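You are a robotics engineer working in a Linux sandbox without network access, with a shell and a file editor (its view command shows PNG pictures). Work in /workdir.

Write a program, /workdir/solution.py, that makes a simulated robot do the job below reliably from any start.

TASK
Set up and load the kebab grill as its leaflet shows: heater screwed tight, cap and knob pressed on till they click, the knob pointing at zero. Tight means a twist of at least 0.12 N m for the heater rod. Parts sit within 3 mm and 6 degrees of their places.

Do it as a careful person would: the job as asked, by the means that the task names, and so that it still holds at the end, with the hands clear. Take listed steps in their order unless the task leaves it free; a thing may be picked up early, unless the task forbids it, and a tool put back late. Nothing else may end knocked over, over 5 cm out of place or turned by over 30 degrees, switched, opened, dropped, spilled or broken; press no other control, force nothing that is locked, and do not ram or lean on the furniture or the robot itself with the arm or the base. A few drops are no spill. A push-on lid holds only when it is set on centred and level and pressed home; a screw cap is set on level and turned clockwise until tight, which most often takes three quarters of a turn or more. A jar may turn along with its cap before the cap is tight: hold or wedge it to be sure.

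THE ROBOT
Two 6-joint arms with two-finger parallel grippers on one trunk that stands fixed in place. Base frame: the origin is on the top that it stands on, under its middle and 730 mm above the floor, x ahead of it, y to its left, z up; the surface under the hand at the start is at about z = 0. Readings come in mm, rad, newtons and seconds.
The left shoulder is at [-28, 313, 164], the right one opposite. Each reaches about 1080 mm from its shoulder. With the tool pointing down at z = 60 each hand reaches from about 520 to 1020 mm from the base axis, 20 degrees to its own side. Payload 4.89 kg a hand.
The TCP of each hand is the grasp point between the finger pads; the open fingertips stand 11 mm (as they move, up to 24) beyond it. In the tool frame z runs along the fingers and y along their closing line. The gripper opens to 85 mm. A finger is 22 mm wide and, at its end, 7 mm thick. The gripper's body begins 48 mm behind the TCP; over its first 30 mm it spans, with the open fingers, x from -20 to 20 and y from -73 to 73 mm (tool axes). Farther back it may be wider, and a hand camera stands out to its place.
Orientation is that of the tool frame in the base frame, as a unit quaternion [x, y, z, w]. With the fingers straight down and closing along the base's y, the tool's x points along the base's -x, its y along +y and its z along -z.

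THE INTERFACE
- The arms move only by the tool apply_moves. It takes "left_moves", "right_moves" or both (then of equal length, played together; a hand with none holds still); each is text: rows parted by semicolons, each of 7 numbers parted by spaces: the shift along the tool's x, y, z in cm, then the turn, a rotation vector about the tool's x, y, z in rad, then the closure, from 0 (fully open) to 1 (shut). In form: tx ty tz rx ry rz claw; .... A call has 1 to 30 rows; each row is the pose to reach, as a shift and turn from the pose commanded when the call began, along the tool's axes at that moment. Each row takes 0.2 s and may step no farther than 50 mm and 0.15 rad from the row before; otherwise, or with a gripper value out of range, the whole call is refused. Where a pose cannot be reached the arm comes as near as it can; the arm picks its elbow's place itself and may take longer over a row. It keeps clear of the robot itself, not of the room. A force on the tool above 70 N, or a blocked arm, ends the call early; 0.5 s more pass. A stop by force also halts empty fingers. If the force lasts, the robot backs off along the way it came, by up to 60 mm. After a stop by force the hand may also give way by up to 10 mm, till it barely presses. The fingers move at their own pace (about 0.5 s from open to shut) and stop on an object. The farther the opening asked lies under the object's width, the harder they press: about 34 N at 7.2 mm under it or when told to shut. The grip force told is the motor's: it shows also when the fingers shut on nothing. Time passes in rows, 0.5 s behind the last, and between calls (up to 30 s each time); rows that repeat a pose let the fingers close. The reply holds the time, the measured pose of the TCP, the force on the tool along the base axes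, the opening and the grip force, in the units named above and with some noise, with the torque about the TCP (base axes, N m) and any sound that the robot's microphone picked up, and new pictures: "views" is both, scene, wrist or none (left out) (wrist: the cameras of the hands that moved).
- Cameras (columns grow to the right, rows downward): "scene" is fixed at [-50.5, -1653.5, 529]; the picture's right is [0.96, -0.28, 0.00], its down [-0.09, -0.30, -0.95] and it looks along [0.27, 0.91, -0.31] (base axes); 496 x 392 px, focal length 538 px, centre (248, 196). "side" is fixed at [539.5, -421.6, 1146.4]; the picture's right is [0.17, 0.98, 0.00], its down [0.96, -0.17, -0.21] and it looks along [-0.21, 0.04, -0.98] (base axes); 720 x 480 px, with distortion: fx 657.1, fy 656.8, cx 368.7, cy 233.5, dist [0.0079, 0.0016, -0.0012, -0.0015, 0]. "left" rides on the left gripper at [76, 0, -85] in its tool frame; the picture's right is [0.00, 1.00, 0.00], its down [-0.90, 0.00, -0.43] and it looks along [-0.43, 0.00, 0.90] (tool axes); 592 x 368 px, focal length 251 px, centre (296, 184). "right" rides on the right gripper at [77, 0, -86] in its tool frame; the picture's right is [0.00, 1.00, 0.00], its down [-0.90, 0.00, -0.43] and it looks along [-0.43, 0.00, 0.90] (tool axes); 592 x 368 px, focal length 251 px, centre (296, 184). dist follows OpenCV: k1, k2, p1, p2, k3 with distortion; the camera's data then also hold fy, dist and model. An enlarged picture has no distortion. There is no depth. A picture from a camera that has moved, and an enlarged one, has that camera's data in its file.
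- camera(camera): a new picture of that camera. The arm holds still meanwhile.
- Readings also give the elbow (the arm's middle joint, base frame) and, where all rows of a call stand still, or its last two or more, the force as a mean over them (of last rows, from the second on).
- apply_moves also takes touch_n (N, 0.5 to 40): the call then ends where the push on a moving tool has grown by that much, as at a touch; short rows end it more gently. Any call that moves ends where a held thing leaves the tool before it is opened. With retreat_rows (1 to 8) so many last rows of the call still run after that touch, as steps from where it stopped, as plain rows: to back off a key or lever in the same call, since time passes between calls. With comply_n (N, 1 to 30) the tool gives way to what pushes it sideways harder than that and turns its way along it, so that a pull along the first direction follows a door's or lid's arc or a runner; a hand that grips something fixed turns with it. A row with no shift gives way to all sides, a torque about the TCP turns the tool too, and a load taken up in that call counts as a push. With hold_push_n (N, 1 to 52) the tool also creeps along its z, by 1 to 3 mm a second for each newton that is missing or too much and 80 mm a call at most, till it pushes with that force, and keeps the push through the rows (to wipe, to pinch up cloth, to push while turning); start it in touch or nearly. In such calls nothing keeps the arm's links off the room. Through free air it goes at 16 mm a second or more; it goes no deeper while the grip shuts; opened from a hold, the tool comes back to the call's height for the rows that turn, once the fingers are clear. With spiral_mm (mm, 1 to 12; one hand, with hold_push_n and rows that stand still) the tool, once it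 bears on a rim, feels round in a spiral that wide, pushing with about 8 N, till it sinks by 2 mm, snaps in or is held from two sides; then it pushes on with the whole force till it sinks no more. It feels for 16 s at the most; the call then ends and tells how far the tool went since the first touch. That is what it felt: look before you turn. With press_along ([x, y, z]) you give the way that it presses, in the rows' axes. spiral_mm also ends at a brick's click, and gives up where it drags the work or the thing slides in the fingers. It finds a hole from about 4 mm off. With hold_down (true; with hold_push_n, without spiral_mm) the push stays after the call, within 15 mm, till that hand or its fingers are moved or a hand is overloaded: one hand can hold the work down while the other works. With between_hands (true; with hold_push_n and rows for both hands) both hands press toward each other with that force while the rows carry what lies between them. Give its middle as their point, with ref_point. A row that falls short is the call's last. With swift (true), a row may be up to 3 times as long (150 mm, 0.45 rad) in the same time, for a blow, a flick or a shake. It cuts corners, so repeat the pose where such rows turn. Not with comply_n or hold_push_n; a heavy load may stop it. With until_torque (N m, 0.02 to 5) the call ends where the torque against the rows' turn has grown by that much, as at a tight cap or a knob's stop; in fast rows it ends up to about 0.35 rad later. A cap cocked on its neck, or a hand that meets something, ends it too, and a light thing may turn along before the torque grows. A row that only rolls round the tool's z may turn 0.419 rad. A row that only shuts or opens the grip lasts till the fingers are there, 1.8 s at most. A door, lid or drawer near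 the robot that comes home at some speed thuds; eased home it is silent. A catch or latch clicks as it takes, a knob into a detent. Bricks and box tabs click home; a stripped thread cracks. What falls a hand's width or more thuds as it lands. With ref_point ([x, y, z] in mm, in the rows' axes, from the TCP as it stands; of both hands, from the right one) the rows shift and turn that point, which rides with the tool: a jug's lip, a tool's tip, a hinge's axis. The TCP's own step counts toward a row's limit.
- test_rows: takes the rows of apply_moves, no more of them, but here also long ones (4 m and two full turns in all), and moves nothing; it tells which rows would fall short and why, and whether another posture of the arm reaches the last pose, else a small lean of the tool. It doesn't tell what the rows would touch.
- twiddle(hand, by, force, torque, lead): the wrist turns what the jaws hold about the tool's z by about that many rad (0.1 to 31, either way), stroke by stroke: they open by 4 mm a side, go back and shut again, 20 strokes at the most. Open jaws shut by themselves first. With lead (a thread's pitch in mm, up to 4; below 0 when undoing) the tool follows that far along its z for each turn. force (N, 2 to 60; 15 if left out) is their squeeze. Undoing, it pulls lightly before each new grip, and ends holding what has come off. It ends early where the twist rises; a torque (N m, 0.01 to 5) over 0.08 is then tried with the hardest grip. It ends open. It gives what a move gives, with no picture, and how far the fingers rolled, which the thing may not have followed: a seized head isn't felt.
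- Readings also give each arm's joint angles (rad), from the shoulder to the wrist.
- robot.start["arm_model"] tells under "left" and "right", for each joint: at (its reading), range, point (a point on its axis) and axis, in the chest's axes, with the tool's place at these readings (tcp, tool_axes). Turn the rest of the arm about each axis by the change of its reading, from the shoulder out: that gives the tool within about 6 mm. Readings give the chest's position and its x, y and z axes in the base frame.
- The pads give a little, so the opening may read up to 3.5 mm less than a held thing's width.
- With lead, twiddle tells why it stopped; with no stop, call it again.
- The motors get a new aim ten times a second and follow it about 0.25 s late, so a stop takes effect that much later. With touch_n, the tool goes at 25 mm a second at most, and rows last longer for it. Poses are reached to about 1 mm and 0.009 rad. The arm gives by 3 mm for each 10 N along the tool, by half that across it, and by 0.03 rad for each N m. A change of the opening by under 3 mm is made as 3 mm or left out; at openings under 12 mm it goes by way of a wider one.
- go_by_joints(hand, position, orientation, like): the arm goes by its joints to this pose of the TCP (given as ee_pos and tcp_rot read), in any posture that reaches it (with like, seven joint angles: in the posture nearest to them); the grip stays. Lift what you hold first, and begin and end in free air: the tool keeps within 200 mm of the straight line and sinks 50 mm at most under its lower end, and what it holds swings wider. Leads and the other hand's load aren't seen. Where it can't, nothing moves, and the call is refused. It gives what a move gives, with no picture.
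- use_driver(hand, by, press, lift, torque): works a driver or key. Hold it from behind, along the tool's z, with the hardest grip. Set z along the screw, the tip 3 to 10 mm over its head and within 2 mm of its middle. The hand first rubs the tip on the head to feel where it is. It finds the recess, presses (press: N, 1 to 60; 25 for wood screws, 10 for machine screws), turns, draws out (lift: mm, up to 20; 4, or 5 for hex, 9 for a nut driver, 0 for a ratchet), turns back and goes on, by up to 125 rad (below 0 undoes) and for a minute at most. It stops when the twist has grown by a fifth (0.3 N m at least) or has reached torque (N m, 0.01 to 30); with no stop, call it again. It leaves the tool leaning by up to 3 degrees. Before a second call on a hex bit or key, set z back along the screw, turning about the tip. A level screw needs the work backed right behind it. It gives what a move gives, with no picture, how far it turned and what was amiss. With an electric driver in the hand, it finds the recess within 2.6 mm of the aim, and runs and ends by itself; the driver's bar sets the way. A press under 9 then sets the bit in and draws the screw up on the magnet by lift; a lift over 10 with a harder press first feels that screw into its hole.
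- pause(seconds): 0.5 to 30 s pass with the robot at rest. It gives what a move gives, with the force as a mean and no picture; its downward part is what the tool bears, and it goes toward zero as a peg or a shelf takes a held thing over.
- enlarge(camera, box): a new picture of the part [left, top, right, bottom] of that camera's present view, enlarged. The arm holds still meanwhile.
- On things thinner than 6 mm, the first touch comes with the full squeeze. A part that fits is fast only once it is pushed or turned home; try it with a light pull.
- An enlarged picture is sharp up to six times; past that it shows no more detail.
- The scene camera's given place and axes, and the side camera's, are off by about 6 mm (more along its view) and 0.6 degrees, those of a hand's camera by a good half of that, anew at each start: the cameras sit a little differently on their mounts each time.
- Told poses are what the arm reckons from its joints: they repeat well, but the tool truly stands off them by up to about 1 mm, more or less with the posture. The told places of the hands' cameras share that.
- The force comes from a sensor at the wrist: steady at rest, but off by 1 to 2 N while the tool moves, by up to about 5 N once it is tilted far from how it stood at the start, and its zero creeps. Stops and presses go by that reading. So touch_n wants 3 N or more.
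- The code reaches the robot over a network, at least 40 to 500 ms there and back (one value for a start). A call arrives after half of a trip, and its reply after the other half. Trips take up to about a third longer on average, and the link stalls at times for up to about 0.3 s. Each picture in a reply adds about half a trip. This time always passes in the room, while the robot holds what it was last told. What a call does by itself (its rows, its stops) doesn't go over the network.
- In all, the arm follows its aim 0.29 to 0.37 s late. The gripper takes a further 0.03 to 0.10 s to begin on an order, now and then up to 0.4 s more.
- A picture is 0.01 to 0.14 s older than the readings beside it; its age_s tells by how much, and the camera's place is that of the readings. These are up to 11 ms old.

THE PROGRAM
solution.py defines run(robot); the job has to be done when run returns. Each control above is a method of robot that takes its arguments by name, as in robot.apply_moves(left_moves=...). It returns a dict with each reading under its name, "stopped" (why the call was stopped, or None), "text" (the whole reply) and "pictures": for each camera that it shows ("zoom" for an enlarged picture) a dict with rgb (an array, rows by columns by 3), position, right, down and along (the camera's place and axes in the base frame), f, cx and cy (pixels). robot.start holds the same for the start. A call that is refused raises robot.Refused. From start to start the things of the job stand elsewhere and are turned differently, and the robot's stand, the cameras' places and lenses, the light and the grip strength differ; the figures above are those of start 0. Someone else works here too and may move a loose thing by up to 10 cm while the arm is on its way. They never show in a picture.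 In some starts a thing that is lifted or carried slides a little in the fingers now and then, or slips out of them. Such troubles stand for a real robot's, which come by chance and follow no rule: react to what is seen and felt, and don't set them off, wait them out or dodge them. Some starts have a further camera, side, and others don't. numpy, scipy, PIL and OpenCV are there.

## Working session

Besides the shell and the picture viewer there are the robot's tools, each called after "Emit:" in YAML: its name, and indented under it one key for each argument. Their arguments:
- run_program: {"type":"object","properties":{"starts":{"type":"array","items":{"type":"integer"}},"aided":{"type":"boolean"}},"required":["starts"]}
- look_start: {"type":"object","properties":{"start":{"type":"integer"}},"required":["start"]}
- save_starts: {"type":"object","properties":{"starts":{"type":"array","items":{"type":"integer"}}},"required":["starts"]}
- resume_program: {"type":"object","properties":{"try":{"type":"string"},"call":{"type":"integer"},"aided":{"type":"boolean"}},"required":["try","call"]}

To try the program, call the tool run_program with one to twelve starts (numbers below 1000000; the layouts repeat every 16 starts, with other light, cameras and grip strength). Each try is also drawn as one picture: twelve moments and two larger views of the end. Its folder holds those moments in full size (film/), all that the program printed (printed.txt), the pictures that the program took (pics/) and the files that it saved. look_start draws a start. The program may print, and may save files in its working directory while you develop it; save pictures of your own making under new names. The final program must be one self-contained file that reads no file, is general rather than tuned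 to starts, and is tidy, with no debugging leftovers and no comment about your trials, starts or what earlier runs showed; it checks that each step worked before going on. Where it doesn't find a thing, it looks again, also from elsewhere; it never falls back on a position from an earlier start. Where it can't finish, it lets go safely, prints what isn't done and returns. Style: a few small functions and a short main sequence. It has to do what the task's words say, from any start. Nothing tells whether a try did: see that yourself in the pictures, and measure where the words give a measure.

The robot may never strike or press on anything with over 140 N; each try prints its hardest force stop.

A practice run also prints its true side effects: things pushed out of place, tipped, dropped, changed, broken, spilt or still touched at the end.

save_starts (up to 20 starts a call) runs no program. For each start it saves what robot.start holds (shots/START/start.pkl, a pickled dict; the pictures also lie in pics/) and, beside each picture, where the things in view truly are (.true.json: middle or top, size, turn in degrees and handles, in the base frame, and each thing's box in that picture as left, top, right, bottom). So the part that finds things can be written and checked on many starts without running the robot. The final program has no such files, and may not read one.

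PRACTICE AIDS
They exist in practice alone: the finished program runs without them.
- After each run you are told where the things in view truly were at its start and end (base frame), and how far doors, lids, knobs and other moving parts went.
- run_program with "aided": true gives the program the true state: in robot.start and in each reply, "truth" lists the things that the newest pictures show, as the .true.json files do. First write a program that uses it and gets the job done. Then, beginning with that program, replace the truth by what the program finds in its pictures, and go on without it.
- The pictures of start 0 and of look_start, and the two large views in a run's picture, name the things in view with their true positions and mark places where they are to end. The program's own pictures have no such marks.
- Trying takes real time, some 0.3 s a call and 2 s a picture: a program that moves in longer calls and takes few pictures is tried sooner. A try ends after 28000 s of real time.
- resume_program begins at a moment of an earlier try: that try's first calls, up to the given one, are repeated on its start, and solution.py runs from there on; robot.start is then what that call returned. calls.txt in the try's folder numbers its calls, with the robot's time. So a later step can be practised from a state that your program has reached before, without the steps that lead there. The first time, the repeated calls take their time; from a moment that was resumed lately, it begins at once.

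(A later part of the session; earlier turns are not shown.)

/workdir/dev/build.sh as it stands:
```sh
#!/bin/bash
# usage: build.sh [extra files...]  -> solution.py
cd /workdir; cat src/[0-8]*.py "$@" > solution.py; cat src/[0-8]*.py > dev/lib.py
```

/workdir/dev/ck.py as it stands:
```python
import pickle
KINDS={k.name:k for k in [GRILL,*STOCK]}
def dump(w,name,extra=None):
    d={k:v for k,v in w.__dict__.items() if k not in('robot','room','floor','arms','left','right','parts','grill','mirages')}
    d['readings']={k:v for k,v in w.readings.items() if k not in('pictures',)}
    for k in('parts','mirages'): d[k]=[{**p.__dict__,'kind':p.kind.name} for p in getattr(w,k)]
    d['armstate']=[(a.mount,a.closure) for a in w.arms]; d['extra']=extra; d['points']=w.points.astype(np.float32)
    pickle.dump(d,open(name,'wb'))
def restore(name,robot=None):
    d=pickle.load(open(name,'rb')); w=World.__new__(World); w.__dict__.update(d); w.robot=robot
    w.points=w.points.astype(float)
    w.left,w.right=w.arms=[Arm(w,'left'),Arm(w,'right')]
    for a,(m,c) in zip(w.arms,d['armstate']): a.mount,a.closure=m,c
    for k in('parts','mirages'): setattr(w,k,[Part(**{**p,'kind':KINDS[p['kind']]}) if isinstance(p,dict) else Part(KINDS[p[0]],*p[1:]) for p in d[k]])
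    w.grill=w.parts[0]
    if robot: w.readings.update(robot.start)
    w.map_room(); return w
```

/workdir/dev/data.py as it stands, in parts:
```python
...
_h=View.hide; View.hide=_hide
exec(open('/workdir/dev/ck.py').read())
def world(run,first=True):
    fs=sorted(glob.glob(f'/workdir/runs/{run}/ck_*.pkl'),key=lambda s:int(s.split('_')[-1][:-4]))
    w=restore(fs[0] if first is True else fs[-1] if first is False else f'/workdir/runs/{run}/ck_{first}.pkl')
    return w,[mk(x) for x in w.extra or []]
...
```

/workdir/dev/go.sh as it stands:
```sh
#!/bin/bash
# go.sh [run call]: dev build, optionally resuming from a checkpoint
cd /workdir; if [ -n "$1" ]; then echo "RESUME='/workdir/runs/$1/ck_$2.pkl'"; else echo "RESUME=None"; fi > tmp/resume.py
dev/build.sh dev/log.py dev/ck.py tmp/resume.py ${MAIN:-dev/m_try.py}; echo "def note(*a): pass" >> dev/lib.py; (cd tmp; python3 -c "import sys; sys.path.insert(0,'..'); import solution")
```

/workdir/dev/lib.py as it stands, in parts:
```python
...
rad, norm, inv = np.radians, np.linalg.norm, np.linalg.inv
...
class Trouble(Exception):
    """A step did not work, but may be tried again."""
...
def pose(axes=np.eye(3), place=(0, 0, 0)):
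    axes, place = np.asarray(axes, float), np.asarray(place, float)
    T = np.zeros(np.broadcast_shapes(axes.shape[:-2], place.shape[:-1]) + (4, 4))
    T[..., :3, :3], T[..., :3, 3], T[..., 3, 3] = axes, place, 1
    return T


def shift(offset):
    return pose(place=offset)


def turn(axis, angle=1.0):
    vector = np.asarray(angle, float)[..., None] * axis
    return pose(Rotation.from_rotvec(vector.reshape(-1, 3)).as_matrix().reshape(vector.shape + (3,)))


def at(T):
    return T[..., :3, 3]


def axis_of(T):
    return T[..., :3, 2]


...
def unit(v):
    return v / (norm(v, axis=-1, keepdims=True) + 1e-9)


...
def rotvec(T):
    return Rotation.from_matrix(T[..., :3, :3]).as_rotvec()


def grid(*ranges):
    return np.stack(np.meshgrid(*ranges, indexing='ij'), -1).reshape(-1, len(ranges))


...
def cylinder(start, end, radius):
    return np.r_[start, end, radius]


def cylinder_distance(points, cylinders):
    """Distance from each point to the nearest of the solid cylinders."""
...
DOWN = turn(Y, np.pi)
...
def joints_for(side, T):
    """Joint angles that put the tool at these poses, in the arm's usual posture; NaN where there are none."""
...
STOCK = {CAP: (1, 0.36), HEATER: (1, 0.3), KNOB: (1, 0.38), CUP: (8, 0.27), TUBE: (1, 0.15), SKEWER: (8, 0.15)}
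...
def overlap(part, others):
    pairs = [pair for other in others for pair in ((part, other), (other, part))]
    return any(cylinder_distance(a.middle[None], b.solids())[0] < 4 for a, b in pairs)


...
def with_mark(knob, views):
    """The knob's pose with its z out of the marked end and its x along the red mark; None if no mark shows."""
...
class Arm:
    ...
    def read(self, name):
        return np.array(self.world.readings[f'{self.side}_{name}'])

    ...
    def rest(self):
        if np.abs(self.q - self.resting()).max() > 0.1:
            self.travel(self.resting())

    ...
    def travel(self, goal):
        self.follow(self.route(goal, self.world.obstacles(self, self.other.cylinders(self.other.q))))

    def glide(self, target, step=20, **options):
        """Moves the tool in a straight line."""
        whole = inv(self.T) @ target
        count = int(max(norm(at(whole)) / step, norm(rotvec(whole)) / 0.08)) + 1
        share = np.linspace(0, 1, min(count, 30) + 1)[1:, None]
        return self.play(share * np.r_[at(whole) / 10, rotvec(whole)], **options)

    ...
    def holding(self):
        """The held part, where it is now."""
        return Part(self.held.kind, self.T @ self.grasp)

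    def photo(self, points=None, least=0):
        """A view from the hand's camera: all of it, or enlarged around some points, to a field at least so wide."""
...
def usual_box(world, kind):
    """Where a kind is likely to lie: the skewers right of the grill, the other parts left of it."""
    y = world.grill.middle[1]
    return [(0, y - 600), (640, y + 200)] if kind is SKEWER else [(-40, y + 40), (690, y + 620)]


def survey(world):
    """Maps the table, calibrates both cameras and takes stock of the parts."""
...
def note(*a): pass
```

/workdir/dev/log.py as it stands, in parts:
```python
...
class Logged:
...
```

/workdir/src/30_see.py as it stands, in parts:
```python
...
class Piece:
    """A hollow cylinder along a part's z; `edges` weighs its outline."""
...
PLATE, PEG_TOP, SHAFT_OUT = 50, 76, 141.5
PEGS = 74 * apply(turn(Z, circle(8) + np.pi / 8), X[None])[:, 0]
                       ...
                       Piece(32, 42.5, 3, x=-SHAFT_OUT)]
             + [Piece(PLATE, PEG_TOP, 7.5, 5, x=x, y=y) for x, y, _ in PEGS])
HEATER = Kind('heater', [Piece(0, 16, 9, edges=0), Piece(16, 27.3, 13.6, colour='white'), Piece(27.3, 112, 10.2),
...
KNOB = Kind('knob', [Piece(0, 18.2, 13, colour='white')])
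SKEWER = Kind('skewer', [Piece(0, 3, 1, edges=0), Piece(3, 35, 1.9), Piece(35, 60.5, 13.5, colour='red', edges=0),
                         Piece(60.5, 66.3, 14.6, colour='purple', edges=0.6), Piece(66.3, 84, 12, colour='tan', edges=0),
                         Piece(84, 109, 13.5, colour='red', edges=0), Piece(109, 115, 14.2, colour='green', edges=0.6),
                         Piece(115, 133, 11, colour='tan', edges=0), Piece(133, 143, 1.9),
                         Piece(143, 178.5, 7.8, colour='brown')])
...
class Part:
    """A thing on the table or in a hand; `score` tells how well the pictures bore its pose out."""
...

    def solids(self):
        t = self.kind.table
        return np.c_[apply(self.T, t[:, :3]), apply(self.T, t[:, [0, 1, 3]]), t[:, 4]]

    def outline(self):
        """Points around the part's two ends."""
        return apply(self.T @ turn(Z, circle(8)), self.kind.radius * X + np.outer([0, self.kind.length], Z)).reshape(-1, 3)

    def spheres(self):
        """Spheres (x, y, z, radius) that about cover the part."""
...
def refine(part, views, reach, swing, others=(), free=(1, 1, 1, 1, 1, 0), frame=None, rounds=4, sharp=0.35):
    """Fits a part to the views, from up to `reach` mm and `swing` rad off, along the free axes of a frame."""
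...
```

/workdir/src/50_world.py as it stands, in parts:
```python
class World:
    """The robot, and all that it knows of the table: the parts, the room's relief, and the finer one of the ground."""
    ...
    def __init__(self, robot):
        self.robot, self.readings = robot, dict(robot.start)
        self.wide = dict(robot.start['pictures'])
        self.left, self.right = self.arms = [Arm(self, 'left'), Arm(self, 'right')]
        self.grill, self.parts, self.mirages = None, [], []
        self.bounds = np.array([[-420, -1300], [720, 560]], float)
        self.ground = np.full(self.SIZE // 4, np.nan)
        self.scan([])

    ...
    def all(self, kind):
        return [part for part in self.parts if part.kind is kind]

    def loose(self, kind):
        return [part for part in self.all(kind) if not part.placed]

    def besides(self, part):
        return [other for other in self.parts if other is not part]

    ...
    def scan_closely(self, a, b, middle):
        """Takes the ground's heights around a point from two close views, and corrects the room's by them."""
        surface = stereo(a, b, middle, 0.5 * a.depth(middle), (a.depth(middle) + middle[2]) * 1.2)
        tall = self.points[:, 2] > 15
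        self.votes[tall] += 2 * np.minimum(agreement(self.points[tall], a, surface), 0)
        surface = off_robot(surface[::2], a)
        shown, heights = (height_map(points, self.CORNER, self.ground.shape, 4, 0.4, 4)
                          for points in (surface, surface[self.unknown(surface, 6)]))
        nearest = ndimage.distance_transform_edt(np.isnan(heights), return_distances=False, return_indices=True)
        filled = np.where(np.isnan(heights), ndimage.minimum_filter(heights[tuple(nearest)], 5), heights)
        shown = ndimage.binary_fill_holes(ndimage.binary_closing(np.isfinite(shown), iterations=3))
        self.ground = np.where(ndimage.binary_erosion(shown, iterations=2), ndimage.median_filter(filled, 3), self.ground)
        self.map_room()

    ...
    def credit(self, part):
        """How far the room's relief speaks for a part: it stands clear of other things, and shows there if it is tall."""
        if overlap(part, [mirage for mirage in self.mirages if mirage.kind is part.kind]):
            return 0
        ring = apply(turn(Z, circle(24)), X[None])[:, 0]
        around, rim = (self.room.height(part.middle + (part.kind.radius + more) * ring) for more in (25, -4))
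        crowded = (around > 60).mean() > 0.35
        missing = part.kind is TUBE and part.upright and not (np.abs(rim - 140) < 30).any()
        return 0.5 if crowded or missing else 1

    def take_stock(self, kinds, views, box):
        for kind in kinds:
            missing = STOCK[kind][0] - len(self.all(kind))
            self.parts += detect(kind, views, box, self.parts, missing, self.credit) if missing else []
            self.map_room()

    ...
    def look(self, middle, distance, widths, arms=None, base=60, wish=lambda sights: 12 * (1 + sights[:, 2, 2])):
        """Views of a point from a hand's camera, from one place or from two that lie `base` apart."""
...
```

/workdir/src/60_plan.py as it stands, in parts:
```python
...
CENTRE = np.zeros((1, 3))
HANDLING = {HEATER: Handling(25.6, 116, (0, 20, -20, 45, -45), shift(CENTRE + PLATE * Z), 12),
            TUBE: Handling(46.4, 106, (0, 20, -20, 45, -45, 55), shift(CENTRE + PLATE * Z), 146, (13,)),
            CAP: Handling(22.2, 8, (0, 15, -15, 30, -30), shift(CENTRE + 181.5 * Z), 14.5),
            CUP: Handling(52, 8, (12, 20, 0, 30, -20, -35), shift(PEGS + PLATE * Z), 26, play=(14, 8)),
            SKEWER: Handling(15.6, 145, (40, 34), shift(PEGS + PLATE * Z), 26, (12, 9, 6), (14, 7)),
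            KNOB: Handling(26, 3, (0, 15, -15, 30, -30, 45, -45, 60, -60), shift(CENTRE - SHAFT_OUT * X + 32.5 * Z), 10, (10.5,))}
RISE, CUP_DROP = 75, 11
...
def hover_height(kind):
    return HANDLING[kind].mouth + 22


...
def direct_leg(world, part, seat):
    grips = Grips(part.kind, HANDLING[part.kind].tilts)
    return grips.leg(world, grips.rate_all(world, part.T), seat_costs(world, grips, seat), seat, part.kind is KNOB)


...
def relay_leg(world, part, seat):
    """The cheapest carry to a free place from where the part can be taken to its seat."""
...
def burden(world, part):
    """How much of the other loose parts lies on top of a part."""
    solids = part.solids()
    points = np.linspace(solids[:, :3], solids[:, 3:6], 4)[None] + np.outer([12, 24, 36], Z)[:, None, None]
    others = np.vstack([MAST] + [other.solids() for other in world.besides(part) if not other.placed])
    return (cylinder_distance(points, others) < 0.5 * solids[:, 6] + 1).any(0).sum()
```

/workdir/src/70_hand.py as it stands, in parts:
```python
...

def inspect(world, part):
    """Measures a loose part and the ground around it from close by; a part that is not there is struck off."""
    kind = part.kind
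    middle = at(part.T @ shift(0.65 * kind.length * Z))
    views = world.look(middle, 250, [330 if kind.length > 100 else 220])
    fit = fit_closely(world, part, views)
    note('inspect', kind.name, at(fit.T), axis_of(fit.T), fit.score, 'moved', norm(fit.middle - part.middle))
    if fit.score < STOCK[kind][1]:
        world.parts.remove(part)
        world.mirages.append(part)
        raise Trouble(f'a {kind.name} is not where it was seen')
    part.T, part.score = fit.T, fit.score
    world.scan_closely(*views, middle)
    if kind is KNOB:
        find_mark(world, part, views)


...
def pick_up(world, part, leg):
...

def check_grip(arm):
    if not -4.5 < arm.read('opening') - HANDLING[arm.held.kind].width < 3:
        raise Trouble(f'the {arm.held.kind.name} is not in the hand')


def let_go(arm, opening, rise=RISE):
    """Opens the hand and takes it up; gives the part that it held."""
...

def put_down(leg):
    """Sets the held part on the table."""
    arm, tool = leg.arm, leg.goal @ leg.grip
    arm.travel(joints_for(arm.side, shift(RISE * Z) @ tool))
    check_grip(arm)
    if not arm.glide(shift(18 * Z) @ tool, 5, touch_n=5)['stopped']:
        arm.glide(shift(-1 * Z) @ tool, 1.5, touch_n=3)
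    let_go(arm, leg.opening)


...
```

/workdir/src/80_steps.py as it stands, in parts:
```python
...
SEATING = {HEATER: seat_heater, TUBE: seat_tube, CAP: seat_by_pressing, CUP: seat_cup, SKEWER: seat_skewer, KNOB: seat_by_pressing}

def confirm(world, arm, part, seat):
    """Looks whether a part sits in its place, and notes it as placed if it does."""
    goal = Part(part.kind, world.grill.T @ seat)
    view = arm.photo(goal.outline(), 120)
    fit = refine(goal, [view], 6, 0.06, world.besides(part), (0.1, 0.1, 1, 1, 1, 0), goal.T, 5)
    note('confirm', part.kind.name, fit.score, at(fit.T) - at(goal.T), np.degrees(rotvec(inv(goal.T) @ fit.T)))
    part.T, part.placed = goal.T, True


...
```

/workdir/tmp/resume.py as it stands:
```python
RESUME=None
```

View /workdir/tmp/lay0.png

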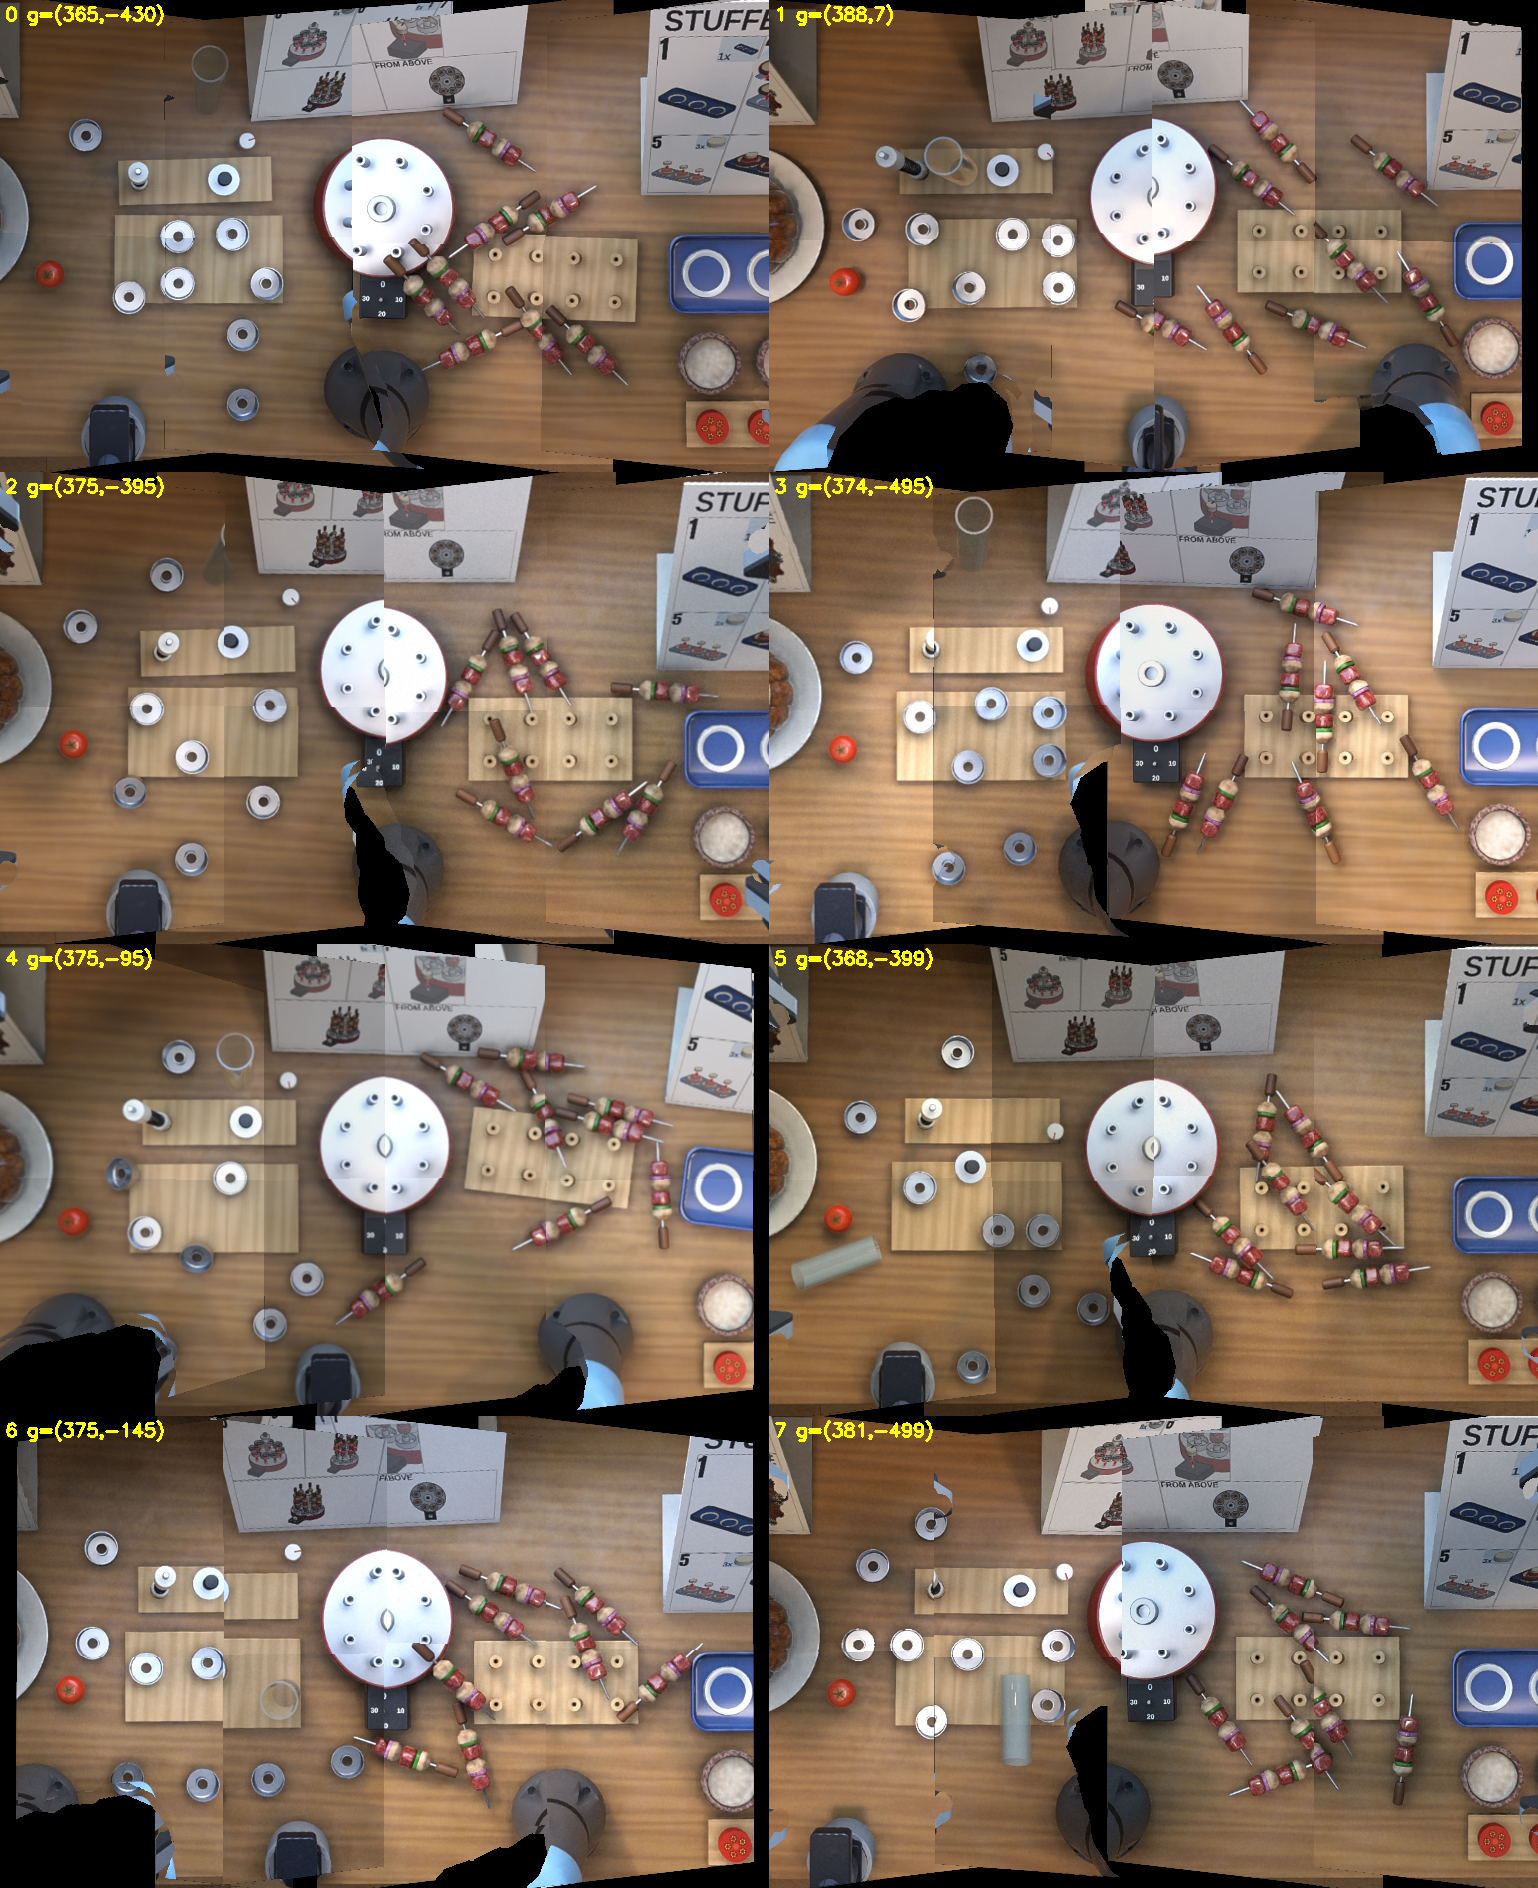

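```bash
cd /workdir && cp -r src tmp/src_bak1 && python3 - <<'E'
import re
def sub(f,a,b,n=1):
    s=open(f).read(); assert s.count(a)>=1,(f,a); open(f,'w').write(s.replace(a,b) if n==0 else s.replace(a,b,n))
sub('src/30_see.py',"""             + [Piece(PLATE, PEG_TOP, 7.5, 5, x=x, y=y) for x, y, _ in PEGS])""",
"""             + [Piece(0, 32, 12, edges=0, x=x - SHAFT_OUT, y=y) for x, y in grid([-26, 26], [-26, 26])]
             + [Piece(PLATE, PEG_TOP, 7.5, 5, x=x, y=y) for x, y, _ in PEGS])""")
sub('src/50_world.py',"""        filled = np.where(np.isnan(heights), ndimage.minimum_filter(heights[tuple(nearest)], 5), heights)
""","""        around = np.minimum(ndimage.minimum_filter(heights[tuple(nearest)], 7), self.BOARD)
        filled = np.where(np.isnan(heights), around, heights)
""")
sub('src/50_world.py',"self.grill, self.parts, self.mirages = None, [], []","self.grill, self.parts, self.lost, self.mirages = None, [], [], []")
sub('src/50_world.py',"""        if overlap(part, [mirage for mirage in self.mirages if mirage.kind is part.kind]):""",
"""        if sum(overlap(part, [mirage]) for mirage in self.mirages if mirage.kind is part.kind) > 1:""")
sub('src/50_world.py',"""    def solids(self):
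""","""    def lose(self, part):
        \"\"\"Strikes off a part that is no longer where it was thought to be.\"\"\"
        self.parts.remove(part)
        self.lost.append(part)

    def solids(self):
""")
sub('src/60_plan.py',"shift(CENTRE + 181.5 * Z), 14.5)","shift(CENTRE + 184 * Z), 12)")
sub('src/70_hand.py',"""        world.parts.remove(part)
        world.mirages""","""        world.lose(part)
        world.mirages""")
sub('src/70_hand.py',"""    views = world.look(middle, 250, [330 if kind.length > 100 else 220])
""","""    views = world.look(middle, 250, [330 if kind.length > 100 else 220], wish=from_aside(part.tries - 1))
""")
sub('src/70_hand.py',"""def inspect(world, part):""","""def from_aside(turns):
    \"\"\"A wish to look straight down at first, and from another side with every turn after that.\"\"\"
    wanted = axis_of(turn(Z, 2.4 * turns) @ turn(Y, 0.35 * (turns > 0)) @ DOWN)
    return lambda sights: 20 * (1 - axis_of(sights) @ wanted)


def inspect(world, part):""")
sub('src/70_hand.py',"""def check_grip(arm):
    if not -4.5 < arm.read('opening') - HANDLING[arm.held.kind].width < 3:
""","""def in_hand(arm):
    return -4.5 < arm.read('opening') - HANDLING[arm.held.kind].width < 3


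def check_grip(arm):
    if not in_hand(arm):
""")
sub('src/70_hand.py','''def put_down(leg):
    """Sets the held part on the table."""
    arm, tool = leg.arm, leg.goal @ leg.grip
    arm.travel(joints_for(arm.side, shift(RISE * Z) @ tool))
    check_grip(arm)
    if not arm.glide(shift(18 * Z) @ tool, 5, touch_n=5)['stopped']:
        arm.glide(shift(-1 * Z) @ tool, 1.5, touch_n=3)
    let_go(arm, leg.opening)
''','''def put_down(arm, tool, opening):
    """Sets the held part down, with the tool at about a pose."""
    arm.travel(joints_for(arm.side, shift(RISE * Z) @ tool))
    check_grip(arm)
    if not arm.glide(shift(18 * Z) @ tool, 5, touch_n=5)['stopped']:
        arm.glide(shift(-1 * Z) @ tool, 1.5, touch_n=3)
    let_go(arm, opening)
''')
s=open('src/80_steps.py').read()
s=s[:s.index('def confirm')]
s+='''def misfit(world, part, seat):
    """How far a part is from a seat, as a share of what is allowed."""
    local = inv(world.grill.T @ seat) @ part.T
    angle = norm(rotvec(local)) if part.kind is KNOB else np.arccos(min(local[2, 2], 1))
    return max(norm(at(local)) / 3, angle / rad(6))


def confirm(world, arm, part, seat):
    """Looks whether a part sits in its place, and notes it as placed if it does."""
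    goal = Part(part.kind, world.grill.T @ seat)
    view = arm.photo(goal.outline(), 120)
    fit = refine(goal, [view], 6, 0.06, world.besides(part), (0.1, 0.1, 1, 1, 1, 0), goal.T, 5)
    note('confirm', part.kind.name, fit.score, at(fit.T) - at(goal.T), np.degrees(rotvec(inv(goal.T) @ fit.T)))
    if part.kind is KNOB:
        T = with_mark(fit, [view])
        note('mark', None if T is None else np.degrees(rotvec(inv(goal.T) @ T)))
    part.T, part.placed = goal.T, True


def install(world, part, leg, seat):
    """Carries a part to its seat, seats it and lets go."""
    arm, hover = leg.arm, hover_height(part.kind)
    pick_up(world, part, leg)
    arm.travel(joints_for(arm.side, shift(hover * Z) @ leg.goal @ leg.grip))
    for attempt in range(3):
        try:
            arm = SEATING[part.kind](world, arm, seat)
            break
        except Trouble as trouble:
            note('again:', trouble)
            if not (arm.held and in_hand(arm)):
                raise
            arm.glide(shift(Z * max(0, hover - (arm.holding().T - world.grill.T @ seat)[2, 3])) @ arm.T, 6)
            if attempt == 2:
                raise
    let_go(arm, leg.opening, 60)
    confirm(world, arm, part, seat)


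def set_aside(world, part, seat):
    leg = relay_leg(world, part, seat)
    note('relay', leg.cost, leg.arm.side, axis_of(leg.grip), at(leg.goal), axis_of(leg.goal))
    pick_up(world, part, leg)
    put_down(leg.arm, leg.goal @ leg.grip, leg.opening)


def open_seats(world, kind):
    """The seats of a kind that are still empty, those far from the shoulders first."""
    taken = [at(part.T) for part in world.all(kind) if part.placed]
    seats = [s for s in HANDLING[kind].seats if all(norm(at(world.grill.T @ s) - place) > 20 for place in taken)]
    return sorted(seats, key=lambda s: -min(norm(at(world.grill.T @ s) - arm.base) for arm in world.arms))


def on_the_grill(world):
    """The loose parts that reach over the grill's plate."""
    room = cylinder(at(world.grill.T) + PLATE * Z, at(world.grill.T) + 250 * Z, 106)[None]
    return [part for part in world.parts if not part.placed and cylinder_distance(part.spheres()[:, :3], room).min() < 0]


def look_for(world, kind, hints, most):
    """Searches the table for a missing part, in so many places at most, beginning near the hints."""
    places = grid(np.arange(60, 600, 170), world.grill.middle[1] + np.arange(-660, 700, 220), [0])
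    places = sorted([*(np.multiply(hints, (1, 1, 0))), *places], key=lambda p: norm((p - hints)[:, :2], axis=1).min())
    count = len(world.all(kind))
    for middle in places[:most] if count < STOCK[kind][0] else ():
        try:
            views = world.look(middle, 380, [600], wish=from_aside(world.searches))
        except Trouble:
            continue
        world.take_stock([kind], views, middle[:2] + [[-190], [190]])
        note('look_for', kind.name, middle, [(at(p.T).round(), axis_of(p.T).round(2), p.score) for p in world.all(kind)[count:]])
        if len(world.all(kind)) > count:
            return
    world.searches += 1


def next_part(world, kind, seat):
    """The loose part to be moved next: one that is in the way, else one of the kind that lies free and handy."""
    while world.lost:
        part = world.lost.pop()
        look_for(world, part.kind, [part.middle], 5)
    if not world.loose(kind):
        middle = np.r_[np.mean(usual_box(world, kind), 0), 0]
        look_for(world, kind, [middle] + [arm.base + 110 * unit(middle - arm.base) for arm in world.arms], 30)
    choice = on_the_grill(world) or world.loose(kind)
    if not choice:
        raise Trouble(f'a {kind.name} was not found')
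    least = min((part.tries, burden(world, part)) for part in choice)
    choice = [part for part in choice if (part.tries, burden(world, part)) == least]
    goal = world.grill.T @ seat
    return min(choice, key=lambda p: direct_leg(world, p, goal).cost if kind is SKEWER else norm(p.middle - at(goal)))


def advance(world, kind):
    """Does the next thing towards filling a seat of a kind."""
    part = next_part(world, kind, open_seats(world, kind)[0])
    seat = open_seats(world, part.kind)[0]
    part.tries += 1
    inspect(world, part)
    leg = direct_leg(world, part, world.grill.T @ seat)
    note('leg', leg.cost, leg.arm.side, axis_of(leg.grip), leg.opening)
    if part.kind is kind and leg.cost < np.inf:
        install(world, part, leg, seat)
    else:
        set_aside(world, part, world.grill.T @ seat)
        part.tries -= 1


def recover(world):
    """Empties the hands and takes them up; a part that is still held goes back to where it was taken from."""
    for arm in world.arms:
        if arm.held and in_hand(arm):
            put_down(arm, arm.held.T @ inv(arm.grasp), arm.read('opening') + 12)
        elif arm.held:
            world.lose(let_go(arm, max(arm.read('opening'), HANDLING[arm.held.kind].width) + 8))
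        elif at(arm.T)[2] < 250:
            arm.glide(shift(RISE * Z) @ arm.T, 12)


def fill(world, kind):
    """Fills all seats of a kind; gives up after many moves that have filled none."""
    idle = 0
    while open_seats(world, kind):
        left = len(open_seats(world, kind))
        try:
            recover(world) if idle else None
            advance(world, kind)
        except Trouble as trouble:
            note('!!', trouble)
            if idle > 12:
                raise
        idle = idle + 1 if len(open_seats(world, kind)) == left else 0
'''
open('src/80_steps.py','w').write(s)
sub('src/50_world.py',"        self.bounds = np.array","        self.searches = 0\n        self.bounds = np.array")
E
cat > dev/m_try.py <<'E'

import time,os,traceback
def run(robot):
    r=Logged(robot); t0=time.time()
    if RESUME: w=restore(RESUME,r)
    else:
        w=World(r); views=survey(w)
        for v in views: v.cache={}
        dump(w,f'ck_{r.n}.pkl',[v.__dict__ for v in views])
        note('== stock',[len(w.all(k)) for k in STOCK],r.n,round(time.time()-t0))
    troubles=[]
    try:
        for kind in HANDLING:
            idle=0
            while open_seats(w,kind):
                left=len(open_seats(w,kind))
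                try:
                    advance(w,kind)
                except Trouble as e:
                    note('!!',r.n,e); troubles.append(r.n)
                    if idle>LIMIT: raise
                    recover(w)
                idle=idle+1 if len(open_seats(w,kind))==left else 0
                if idle>LIMIT+3: raise Trouble('idle')
                dump(w,f'ck_{r.n}.pkl'); note('== ',kind.name,len(open_seats(w,kind)),r.n,round(time.time()-t0))
        for a in w.arms: a.rest()
        print('done',r.n,troubles)
    except Trouble as e: print(r.n,e,troubles)
    except Exception: note(traceback.format_exc()); print(traceback.format_exc()[-300:])
LIMIT=5
E
python3 - <<'E'
s=open('/workdir/dev/ck.py').read()
s=s.replace("'grill','mirages')}","'grill','mirages','lost')}").replace("for k in('parts','mirages'): d[k]","for k in('parts','mirages','lost'): d[k]")
s=s.replace("for k in('parts','mirages'): setattr","w.searches=d.get('searches',0)\n    for k in('parts','mirages','lost'): setattr").replace("for p in d[k]])","for p in d.get(k,[])])")
open('/workdir/dev/ck.py','w').write(s)
E
dev/go.sh; du -sh runs runs/018_start0; ls -la runs/018_start0 | head -20; df -h /workdir | tail -1
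```

```text
2.9G	runs
total 62788
drwxr-xr-x  4 agent agent     4096 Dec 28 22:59 .
drwxr-xr-x 44 agent agent     4096 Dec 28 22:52 ..
-rw-r--r--  1 agent agent     4001 Jan  1  1970 calls.txt
-rw-r--r--  1 agent agent 12103802 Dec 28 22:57 ck_119.pkl
-rw-r--r--  1 agent agent 12104218 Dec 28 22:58 ck_154.pkl
-rw-r--r--  1 agent agent 12104687 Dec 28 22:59 ck_185.pkl
-rw-r--r--  1 agent agent 26172833 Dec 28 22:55 ck_85.pkl
drwxr-xr-x  2 agent agent     4096 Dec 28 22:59 film
-rw-r--r--  1 agent agent  1657910 Jan  1  1970 film.png
-rw-r--r--  1 agent agent    27816 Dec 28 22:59 log.txt
drwxr-xr-x  2 agent agent     4096 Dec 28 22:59 pics
-rw-r--r--  1 agent agent       30 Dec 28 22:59 printed.txt
-rw-r--r--  1 agent agent    78136 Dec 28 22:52 solution.py
/dev/vda        252G  4.3G   77G   6% /
```

```bash
cd /workdir && python3 - <<'E'
s=open('/workdir/dev/ck.py').read()
s=s.replace("d['points']=w.points.astype(np.float32)","k=w.votes>=2; d['points']=(w.points[k]*10).astype(np.int16); d['votes']=w.votes[k].astype(np.int8); d['ground']=w.ground.astype(np.float16)")
s=s.replace("w.points=w.points.astype(float)","w.points=w.points/(10. if w.points.dtype==np.int16 else 1.); w.votes=w.votes.astype(float); w.ground=w.ground.astype(float)")
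open('/workdir/dev/ck.py','w').write(s)
E
dev/go.sh
```

```text
(no output)
```

Emit:
run_program:
  starts: [0,2,5,9]

```text
start 0: the program ran to its end; ended at 2075 s after 979 calls; force stops 0; side effects: none; picture: runs/019_start0/film.png
truly, at the start (base frame, mm): grill base middle [333.0, -430.0, 38.0], turned -92.0 degrees; drip cup middle [240.0, -243.0, 19.0], turned 90.0 degrees; lamb skewer middle [145.0, -753.0, 17.0], turned 135.0 degrees; drip cup middle [481.0, 47.0, 9.0], turned 11.0 degrees; lamb skewer middle [357.0, -692.0, 16.0], turned -149.0 degrees; drip cup middle [41.0, -205.0, 9.0], turned 142.0 degrees; lamb skewer middle [225.0, -494.0, 35.0], turned -116.0 degrees; drip cup middle [320.0, -188.0, 19.0], turned -97.0 degrees; lamb skewer middle [254.0, -531.0, 40.0], turned 6.0 degrees; drip cup middle [240.0, -100.0, 19.0], turned 90.0 degrees; lamb skewer middle [168.0, -674.0, 22.0], turned 126.0 degrees; drip cup middle [316.0, -101.0, 19.0], turned 90.0 degrees; lamb skewer middle [473.0, -596.0, 15.0], turned -34.0 degrees; drip cup middle [155.0, -206.0, 9.0], turned 5.0 degrees; lamb skewer middle [143.0, -564.0, 15.0], turned 25.0 degrees; drip cup middle [218.0, -24.0, 19.0], turned -119.0 degrees
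truly, at the end (base frame, mm): grill base middle [333.0, -428.0, 38.0], turned -91.0 degrees; drip cup middle [433.0, -460.0, 59.0], turned 29.0 degrees; lamb skewer middle [392.0, -494.0, 139.0], turned -47.0 degrees; drip cup middle [297.0, -399.0, 59.0], turned -126.0 degrees; lamb skewer middle [294.0, -460.0, 139.0], turned 48.0 degrees; drip cup middle [339.0, -360.0, 59.0], turned -91.0 degrees; lamb skewer middle [433.0, -406.0, 139.0], turned 136.0 degrees; drip cup middle [434.0, -403.0, 59.0], turned 176.0 degrees; lamb skewer middle [435.0, -463.0, 139.0], turned -93.0 degrees; drip cup middle [335.0, -496.0, 59.0], turned 164.0 degrees; lamb skewer middle [338.0, -499.0, 139.0], turned -38.0 degrees; drip cup middle [395.0, -362.0, 59.0], turned -34.0 degrees; lamb skewer middle [473.0, -596.0, 15.0], turned -34.0 degrees; drip cup middle [392.0, -498.0, 59.0], turned 147.0 degrees; lamb skewer middle [393.0, -357.0, 139.0], turned 86.0 degrees; drip cup middle [297.0, -456.0, 59.0], turned -15.0 degrees
979 no way to move the skewer [574, 639, 646, 666, 717, 774, 781, 788, 795, 858, 865, 872, 937, 944, 951, 958, 965, 972, 979]

start 2: the program ran to its end; ended at 2123 s after 868 calls; force stops 0; side effects: grill skewer0 broken; grill skewer1 broken; grill skewer2 broken; grill skewer5 broken; grill skewer6 broken; picture: runs/019_start2/film.png
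truly, at the start (base frame, mm): grill base middle [343.0, -395.0, 38.0], turned -90.0 degrees; drip cup middle [527.0, -42.0, 9.0], turned -68.0 degrees; lamb skewer middle [403.0, -654.0, 15.0], turned -58.0 degrees; drip cup middle [318.0, -211.0, 19.0], turned 171.0 degrees; lamb skewer middle [352.0, -853.0, 15.0], turned 175.0 degrees; drip cup middle [163.0, -201.0, 9.0], turned -67.0 degrees; lamb skewer middle [227.0, -607.0, 29.0], turned 75.0 degrees; drip cup middle [73.0, -84.0, 9.0], turned 143.0 degrees; lamb skewer middle [148.0, -593.0, 15.0], turned -30.0 degrees; drip cup middle [237.0, -82.0, 19.0], turned 90.0 degrees; lamb skewer middle [401.0, -609.0, 15.0], turned -71.0 degrees; drip cup middle [444.0, 95.0, 9.0], turned 4.0 degrees; lamb skewer middle [153.0, -752.0, 15.0], turned -143.0 degrees; drip cup middle [181.0, 15.0, 14.0], turned 4.0 degrees; lamb skewer middle [163.0, -819.0, 15.0], turned 59.0 degrees; drip cup middle [313.0, -11.0, 19.0], turned 90.0 degrees
truly, at the end (base frame, mm): grill base middle [344.0, -396.0, 38.0], turned -90.0 degrees; drip cup middle [405.0, -465.0, 59.0], turned -44.0 degrees; lamb skewer middle [352.0, -334.0, 139.0], turned -78.0 degrees; drip cup middle [445.0, -368.0, 59.0], turned 138.0 degrees; lamb skewer middle [447.0, -430.0, 139.0], turned 134.0 degrees; drip cup middle [444.0, -425.0, 59.0], turned 116.0 degrees; lamb skewer middle [451.0, -370.0, 139.0], turned -64.0 degrees; drip cup middle [348.0, -464.0, 59.0], turned 41.0 degrees; lamb skewer middle [148.0, -593.0, 15.0], turned -30.0 degrees; drip cup middle [405.0, -328.0, 59.0], turned -2.0 degrees; lamb skewer middle [401.0, -608.0, 15.0], turned -70.0 degrees; drip cup middle [308.0, -424.0, 59.0], turned 51.0 degrees;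 lamb skewer middle [409.0, -464.0, 139.0], turned 135.0 degrees; drip cup middle [309.0, -368.0, 59.0], turned 171.0 degrees; lamb skewer middle [405.0, -328.0, 139.0], turned 14.0 degrees; drip cup middle [349.0, -327.0, 59.0], turned -48.0 degrees
868 no way to move the skewer [417, 527, 617, 624, 631, 707, 741, 748, 755, 772, 826, 833, 840, 847, 854, 861, 868]

start 5: the program ran to its end; ended at 525 s after 170 calls; force stops 0; side effects: none; picture: runs/019_start5/film.png
truly, at the start (base frame, mm): grill base middle [336.0, -399.0, 38.0], turned -89.0 degrees; drip cup middle [237.0, -225.0, 19.0], turned 90.0 degrees; lamb skewer middle [401.0, -579.0, 15.0], turned 82.0 degrees; drip cup middle [528.0, -88.0, 9.0], turned 102.0 degrees; lamb skewer middle [308.0, -605.0, 31.0], turned -107.0 degrees; drip cup middle [237.0, -154.0, 19.0], turned 90.0 degrees; lamb skewer middle [389.0, -650.0, 16.0], turned -55.0 degrees; drip cup middle [109.0, -307.0, 9.0], turned -160.0 degrees; lamb skewer middle [207.0, -717.0, 25.0], turned -179.0 degrees; drip cup middle [306.0, -27.0, 19.0], turned 41.0 degrees; lamb skewer middle [165.0, -542.0, 15.0], turned -22.0 degrees; drip cup middle [138.0, -210.0, 9.0], turned 97.0 degrees; lamb skewer middle [276.0, -724.0, 51.0], turned 138.0 degrees; drip cup middle [15.0, -115.0, 9.0], turned 107.0 degrees; lamb skewer middle [223.0, -529.0, 23.0], turned -35.0 degrees; drip cup middle [420.0, 70.0, 9.0], turned -75.0 degrees
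truly, at the end (base frame, mm): grill base middle [337.0, -399.0, 38.0], turned -89.0 degrees; drip cup middle [237.0, -225.0, 19.0], turned 90.0 degrees; lamb skewer middle [401.0, -579.0, 15.0], turned 82.0 degrees; drip cup middle [528.0, -88.0, 9.0], turned 102.0 degrees; lamb skewer middle [308.0, -605.0, 31.0], turned -107.0 degrees; drip cup middle [237.0, -154.0, 19.0], turned 90.0 degrees; lamb skewer middle [389.0, -650.0, 16.0], turned -55.0 degrees; drip cup middle [109.0, -307.0, 9.0], turned -160.0 degrees; lamb skewer middle [207.0, -717.0, 25.0], turned -179.0 degrees; drip cup middle [306.0, -27.0, 19.0], turned 41.0 degrees; lamb skewer middle [165.0, -542.0, 15.0], turned -22.0 degrees; drip cup middle [138.0, -210.0, 9.0], turned 97.0 degrees; lamb skewer middle [276.0, -724.0, 51.0], turned 138.0 degrees; drip cup middle [15.0, -115.0, 9.0], turned 107.0 degrees; lamb skewer middle [223.0, -529.0, 23.0], turned -35.0 degrees; drip cup middle [420.0, 70.0, 9.0], turned -75.0 degrees
170 no way to move the tube [125, 132, 139, 146, 153, 160, 170]

start 9: the program ran to its end; ended at 1672 s after 760 calls; force stops 0; side effects: grill skewer0 broken; grill skewer1 broken; grill skewer5 broken; picture: runs/019_start9/film.png
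truly, at the start (base frame, mm): grill base middle [342.0, -495.0, 38.0], turned -90.0 degrees; drip cup middle [237.0, -325.0, 19.0], turned 90.0 degrees; lamb skewer middle [293.0, -948.0, 15.0], turned -70.0 degrees; drip cup middle [335.0, -336.0, 19.0], turned -170.0 degrees; lamb skewer middle [183.0, -858.0, 21.0], turned -132.0 degrees; drip cup middle [88.0, -191.0, 9.0], turned -100.0 degrees; lamb skewer middle [185.0, -568.0, 15.0], turned -139.0 degrees; drip cup middle [451.0, -11.0, 9.0], turned 27.0 degrees; lamb skewer middle [260.0, -830.0, 25.0], turned 80.0 degrees; drip cup middle [342.0, -23.0, 9.0], turned -54.0 degrees; lamb skewer middle [382.0, -777.0, 19.0], turned 128.0 degrees; drip cup middle [313.0, -182.0, 19.0], turned 90.0 degrees; lamb skewer middle [417.0, -710.0, 15.0], turned 121.0 degrees; drip cup middle [148.0, -312.0, 9.0], turned -113.0 degrees; lamb skewer middle [89.0, -624.0, 15.0], turned -154.0 degrees; drip cup middle [131.0, -86.0, 9.0], turned 108.0 degrees
truly, at the end (base frame, mm): grill base middle [345.0, -496.0, 38.0], turned -89.0 degrees; drip cup middle [445.0, -467.0, 59.0], turned 92.0 degrees; lamb skewer middle [444.0, -463.0, 139.0], turned -78.0 degrees; drip cup middle [445.0, -524.0, 59.0], turned 130.0 degrees; lamb skewer middle [441.0, -523.0, 139.0], turned 8.0 degrees; drip cup middle [350.0, -565.0, 59.0], turned 159.0 degrees; lamb skewer middle [185.0, -568.0, 15.0], turned -139.0 degrees; drip cup middle [308.0, -469.0, 59.0], turned -19.0 degrees; lamb skewer middle [353.0, -568.0, 139.0], turned 16.0 degrees; drip cup middle [348.0, -428.0, 59.0], turned -134.0 degrees; lamb skewer middle [406.0, -568.0, 139.0], turned 136.0 degrees; drip cup middle [404.0, -428.0, 59.0], turned 15.0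 degrees; lamb skewer middle [399.0, -427.0, 139.0], turned -29.0 degrees; drip cup middle [406.0, -564.0, 59.0], turned 116.0 degrees; lamb skewer middle [89.0, -624.0, 15.0], turned -154.0 degrees; drip cup middle [309.0, -525.0, 59.0], turned 14.0 degrees
760 no way to move the skewer [470, 555, 563, 570, 630, 637, 718, 725, 732, 739, 746, 753, 760]
```

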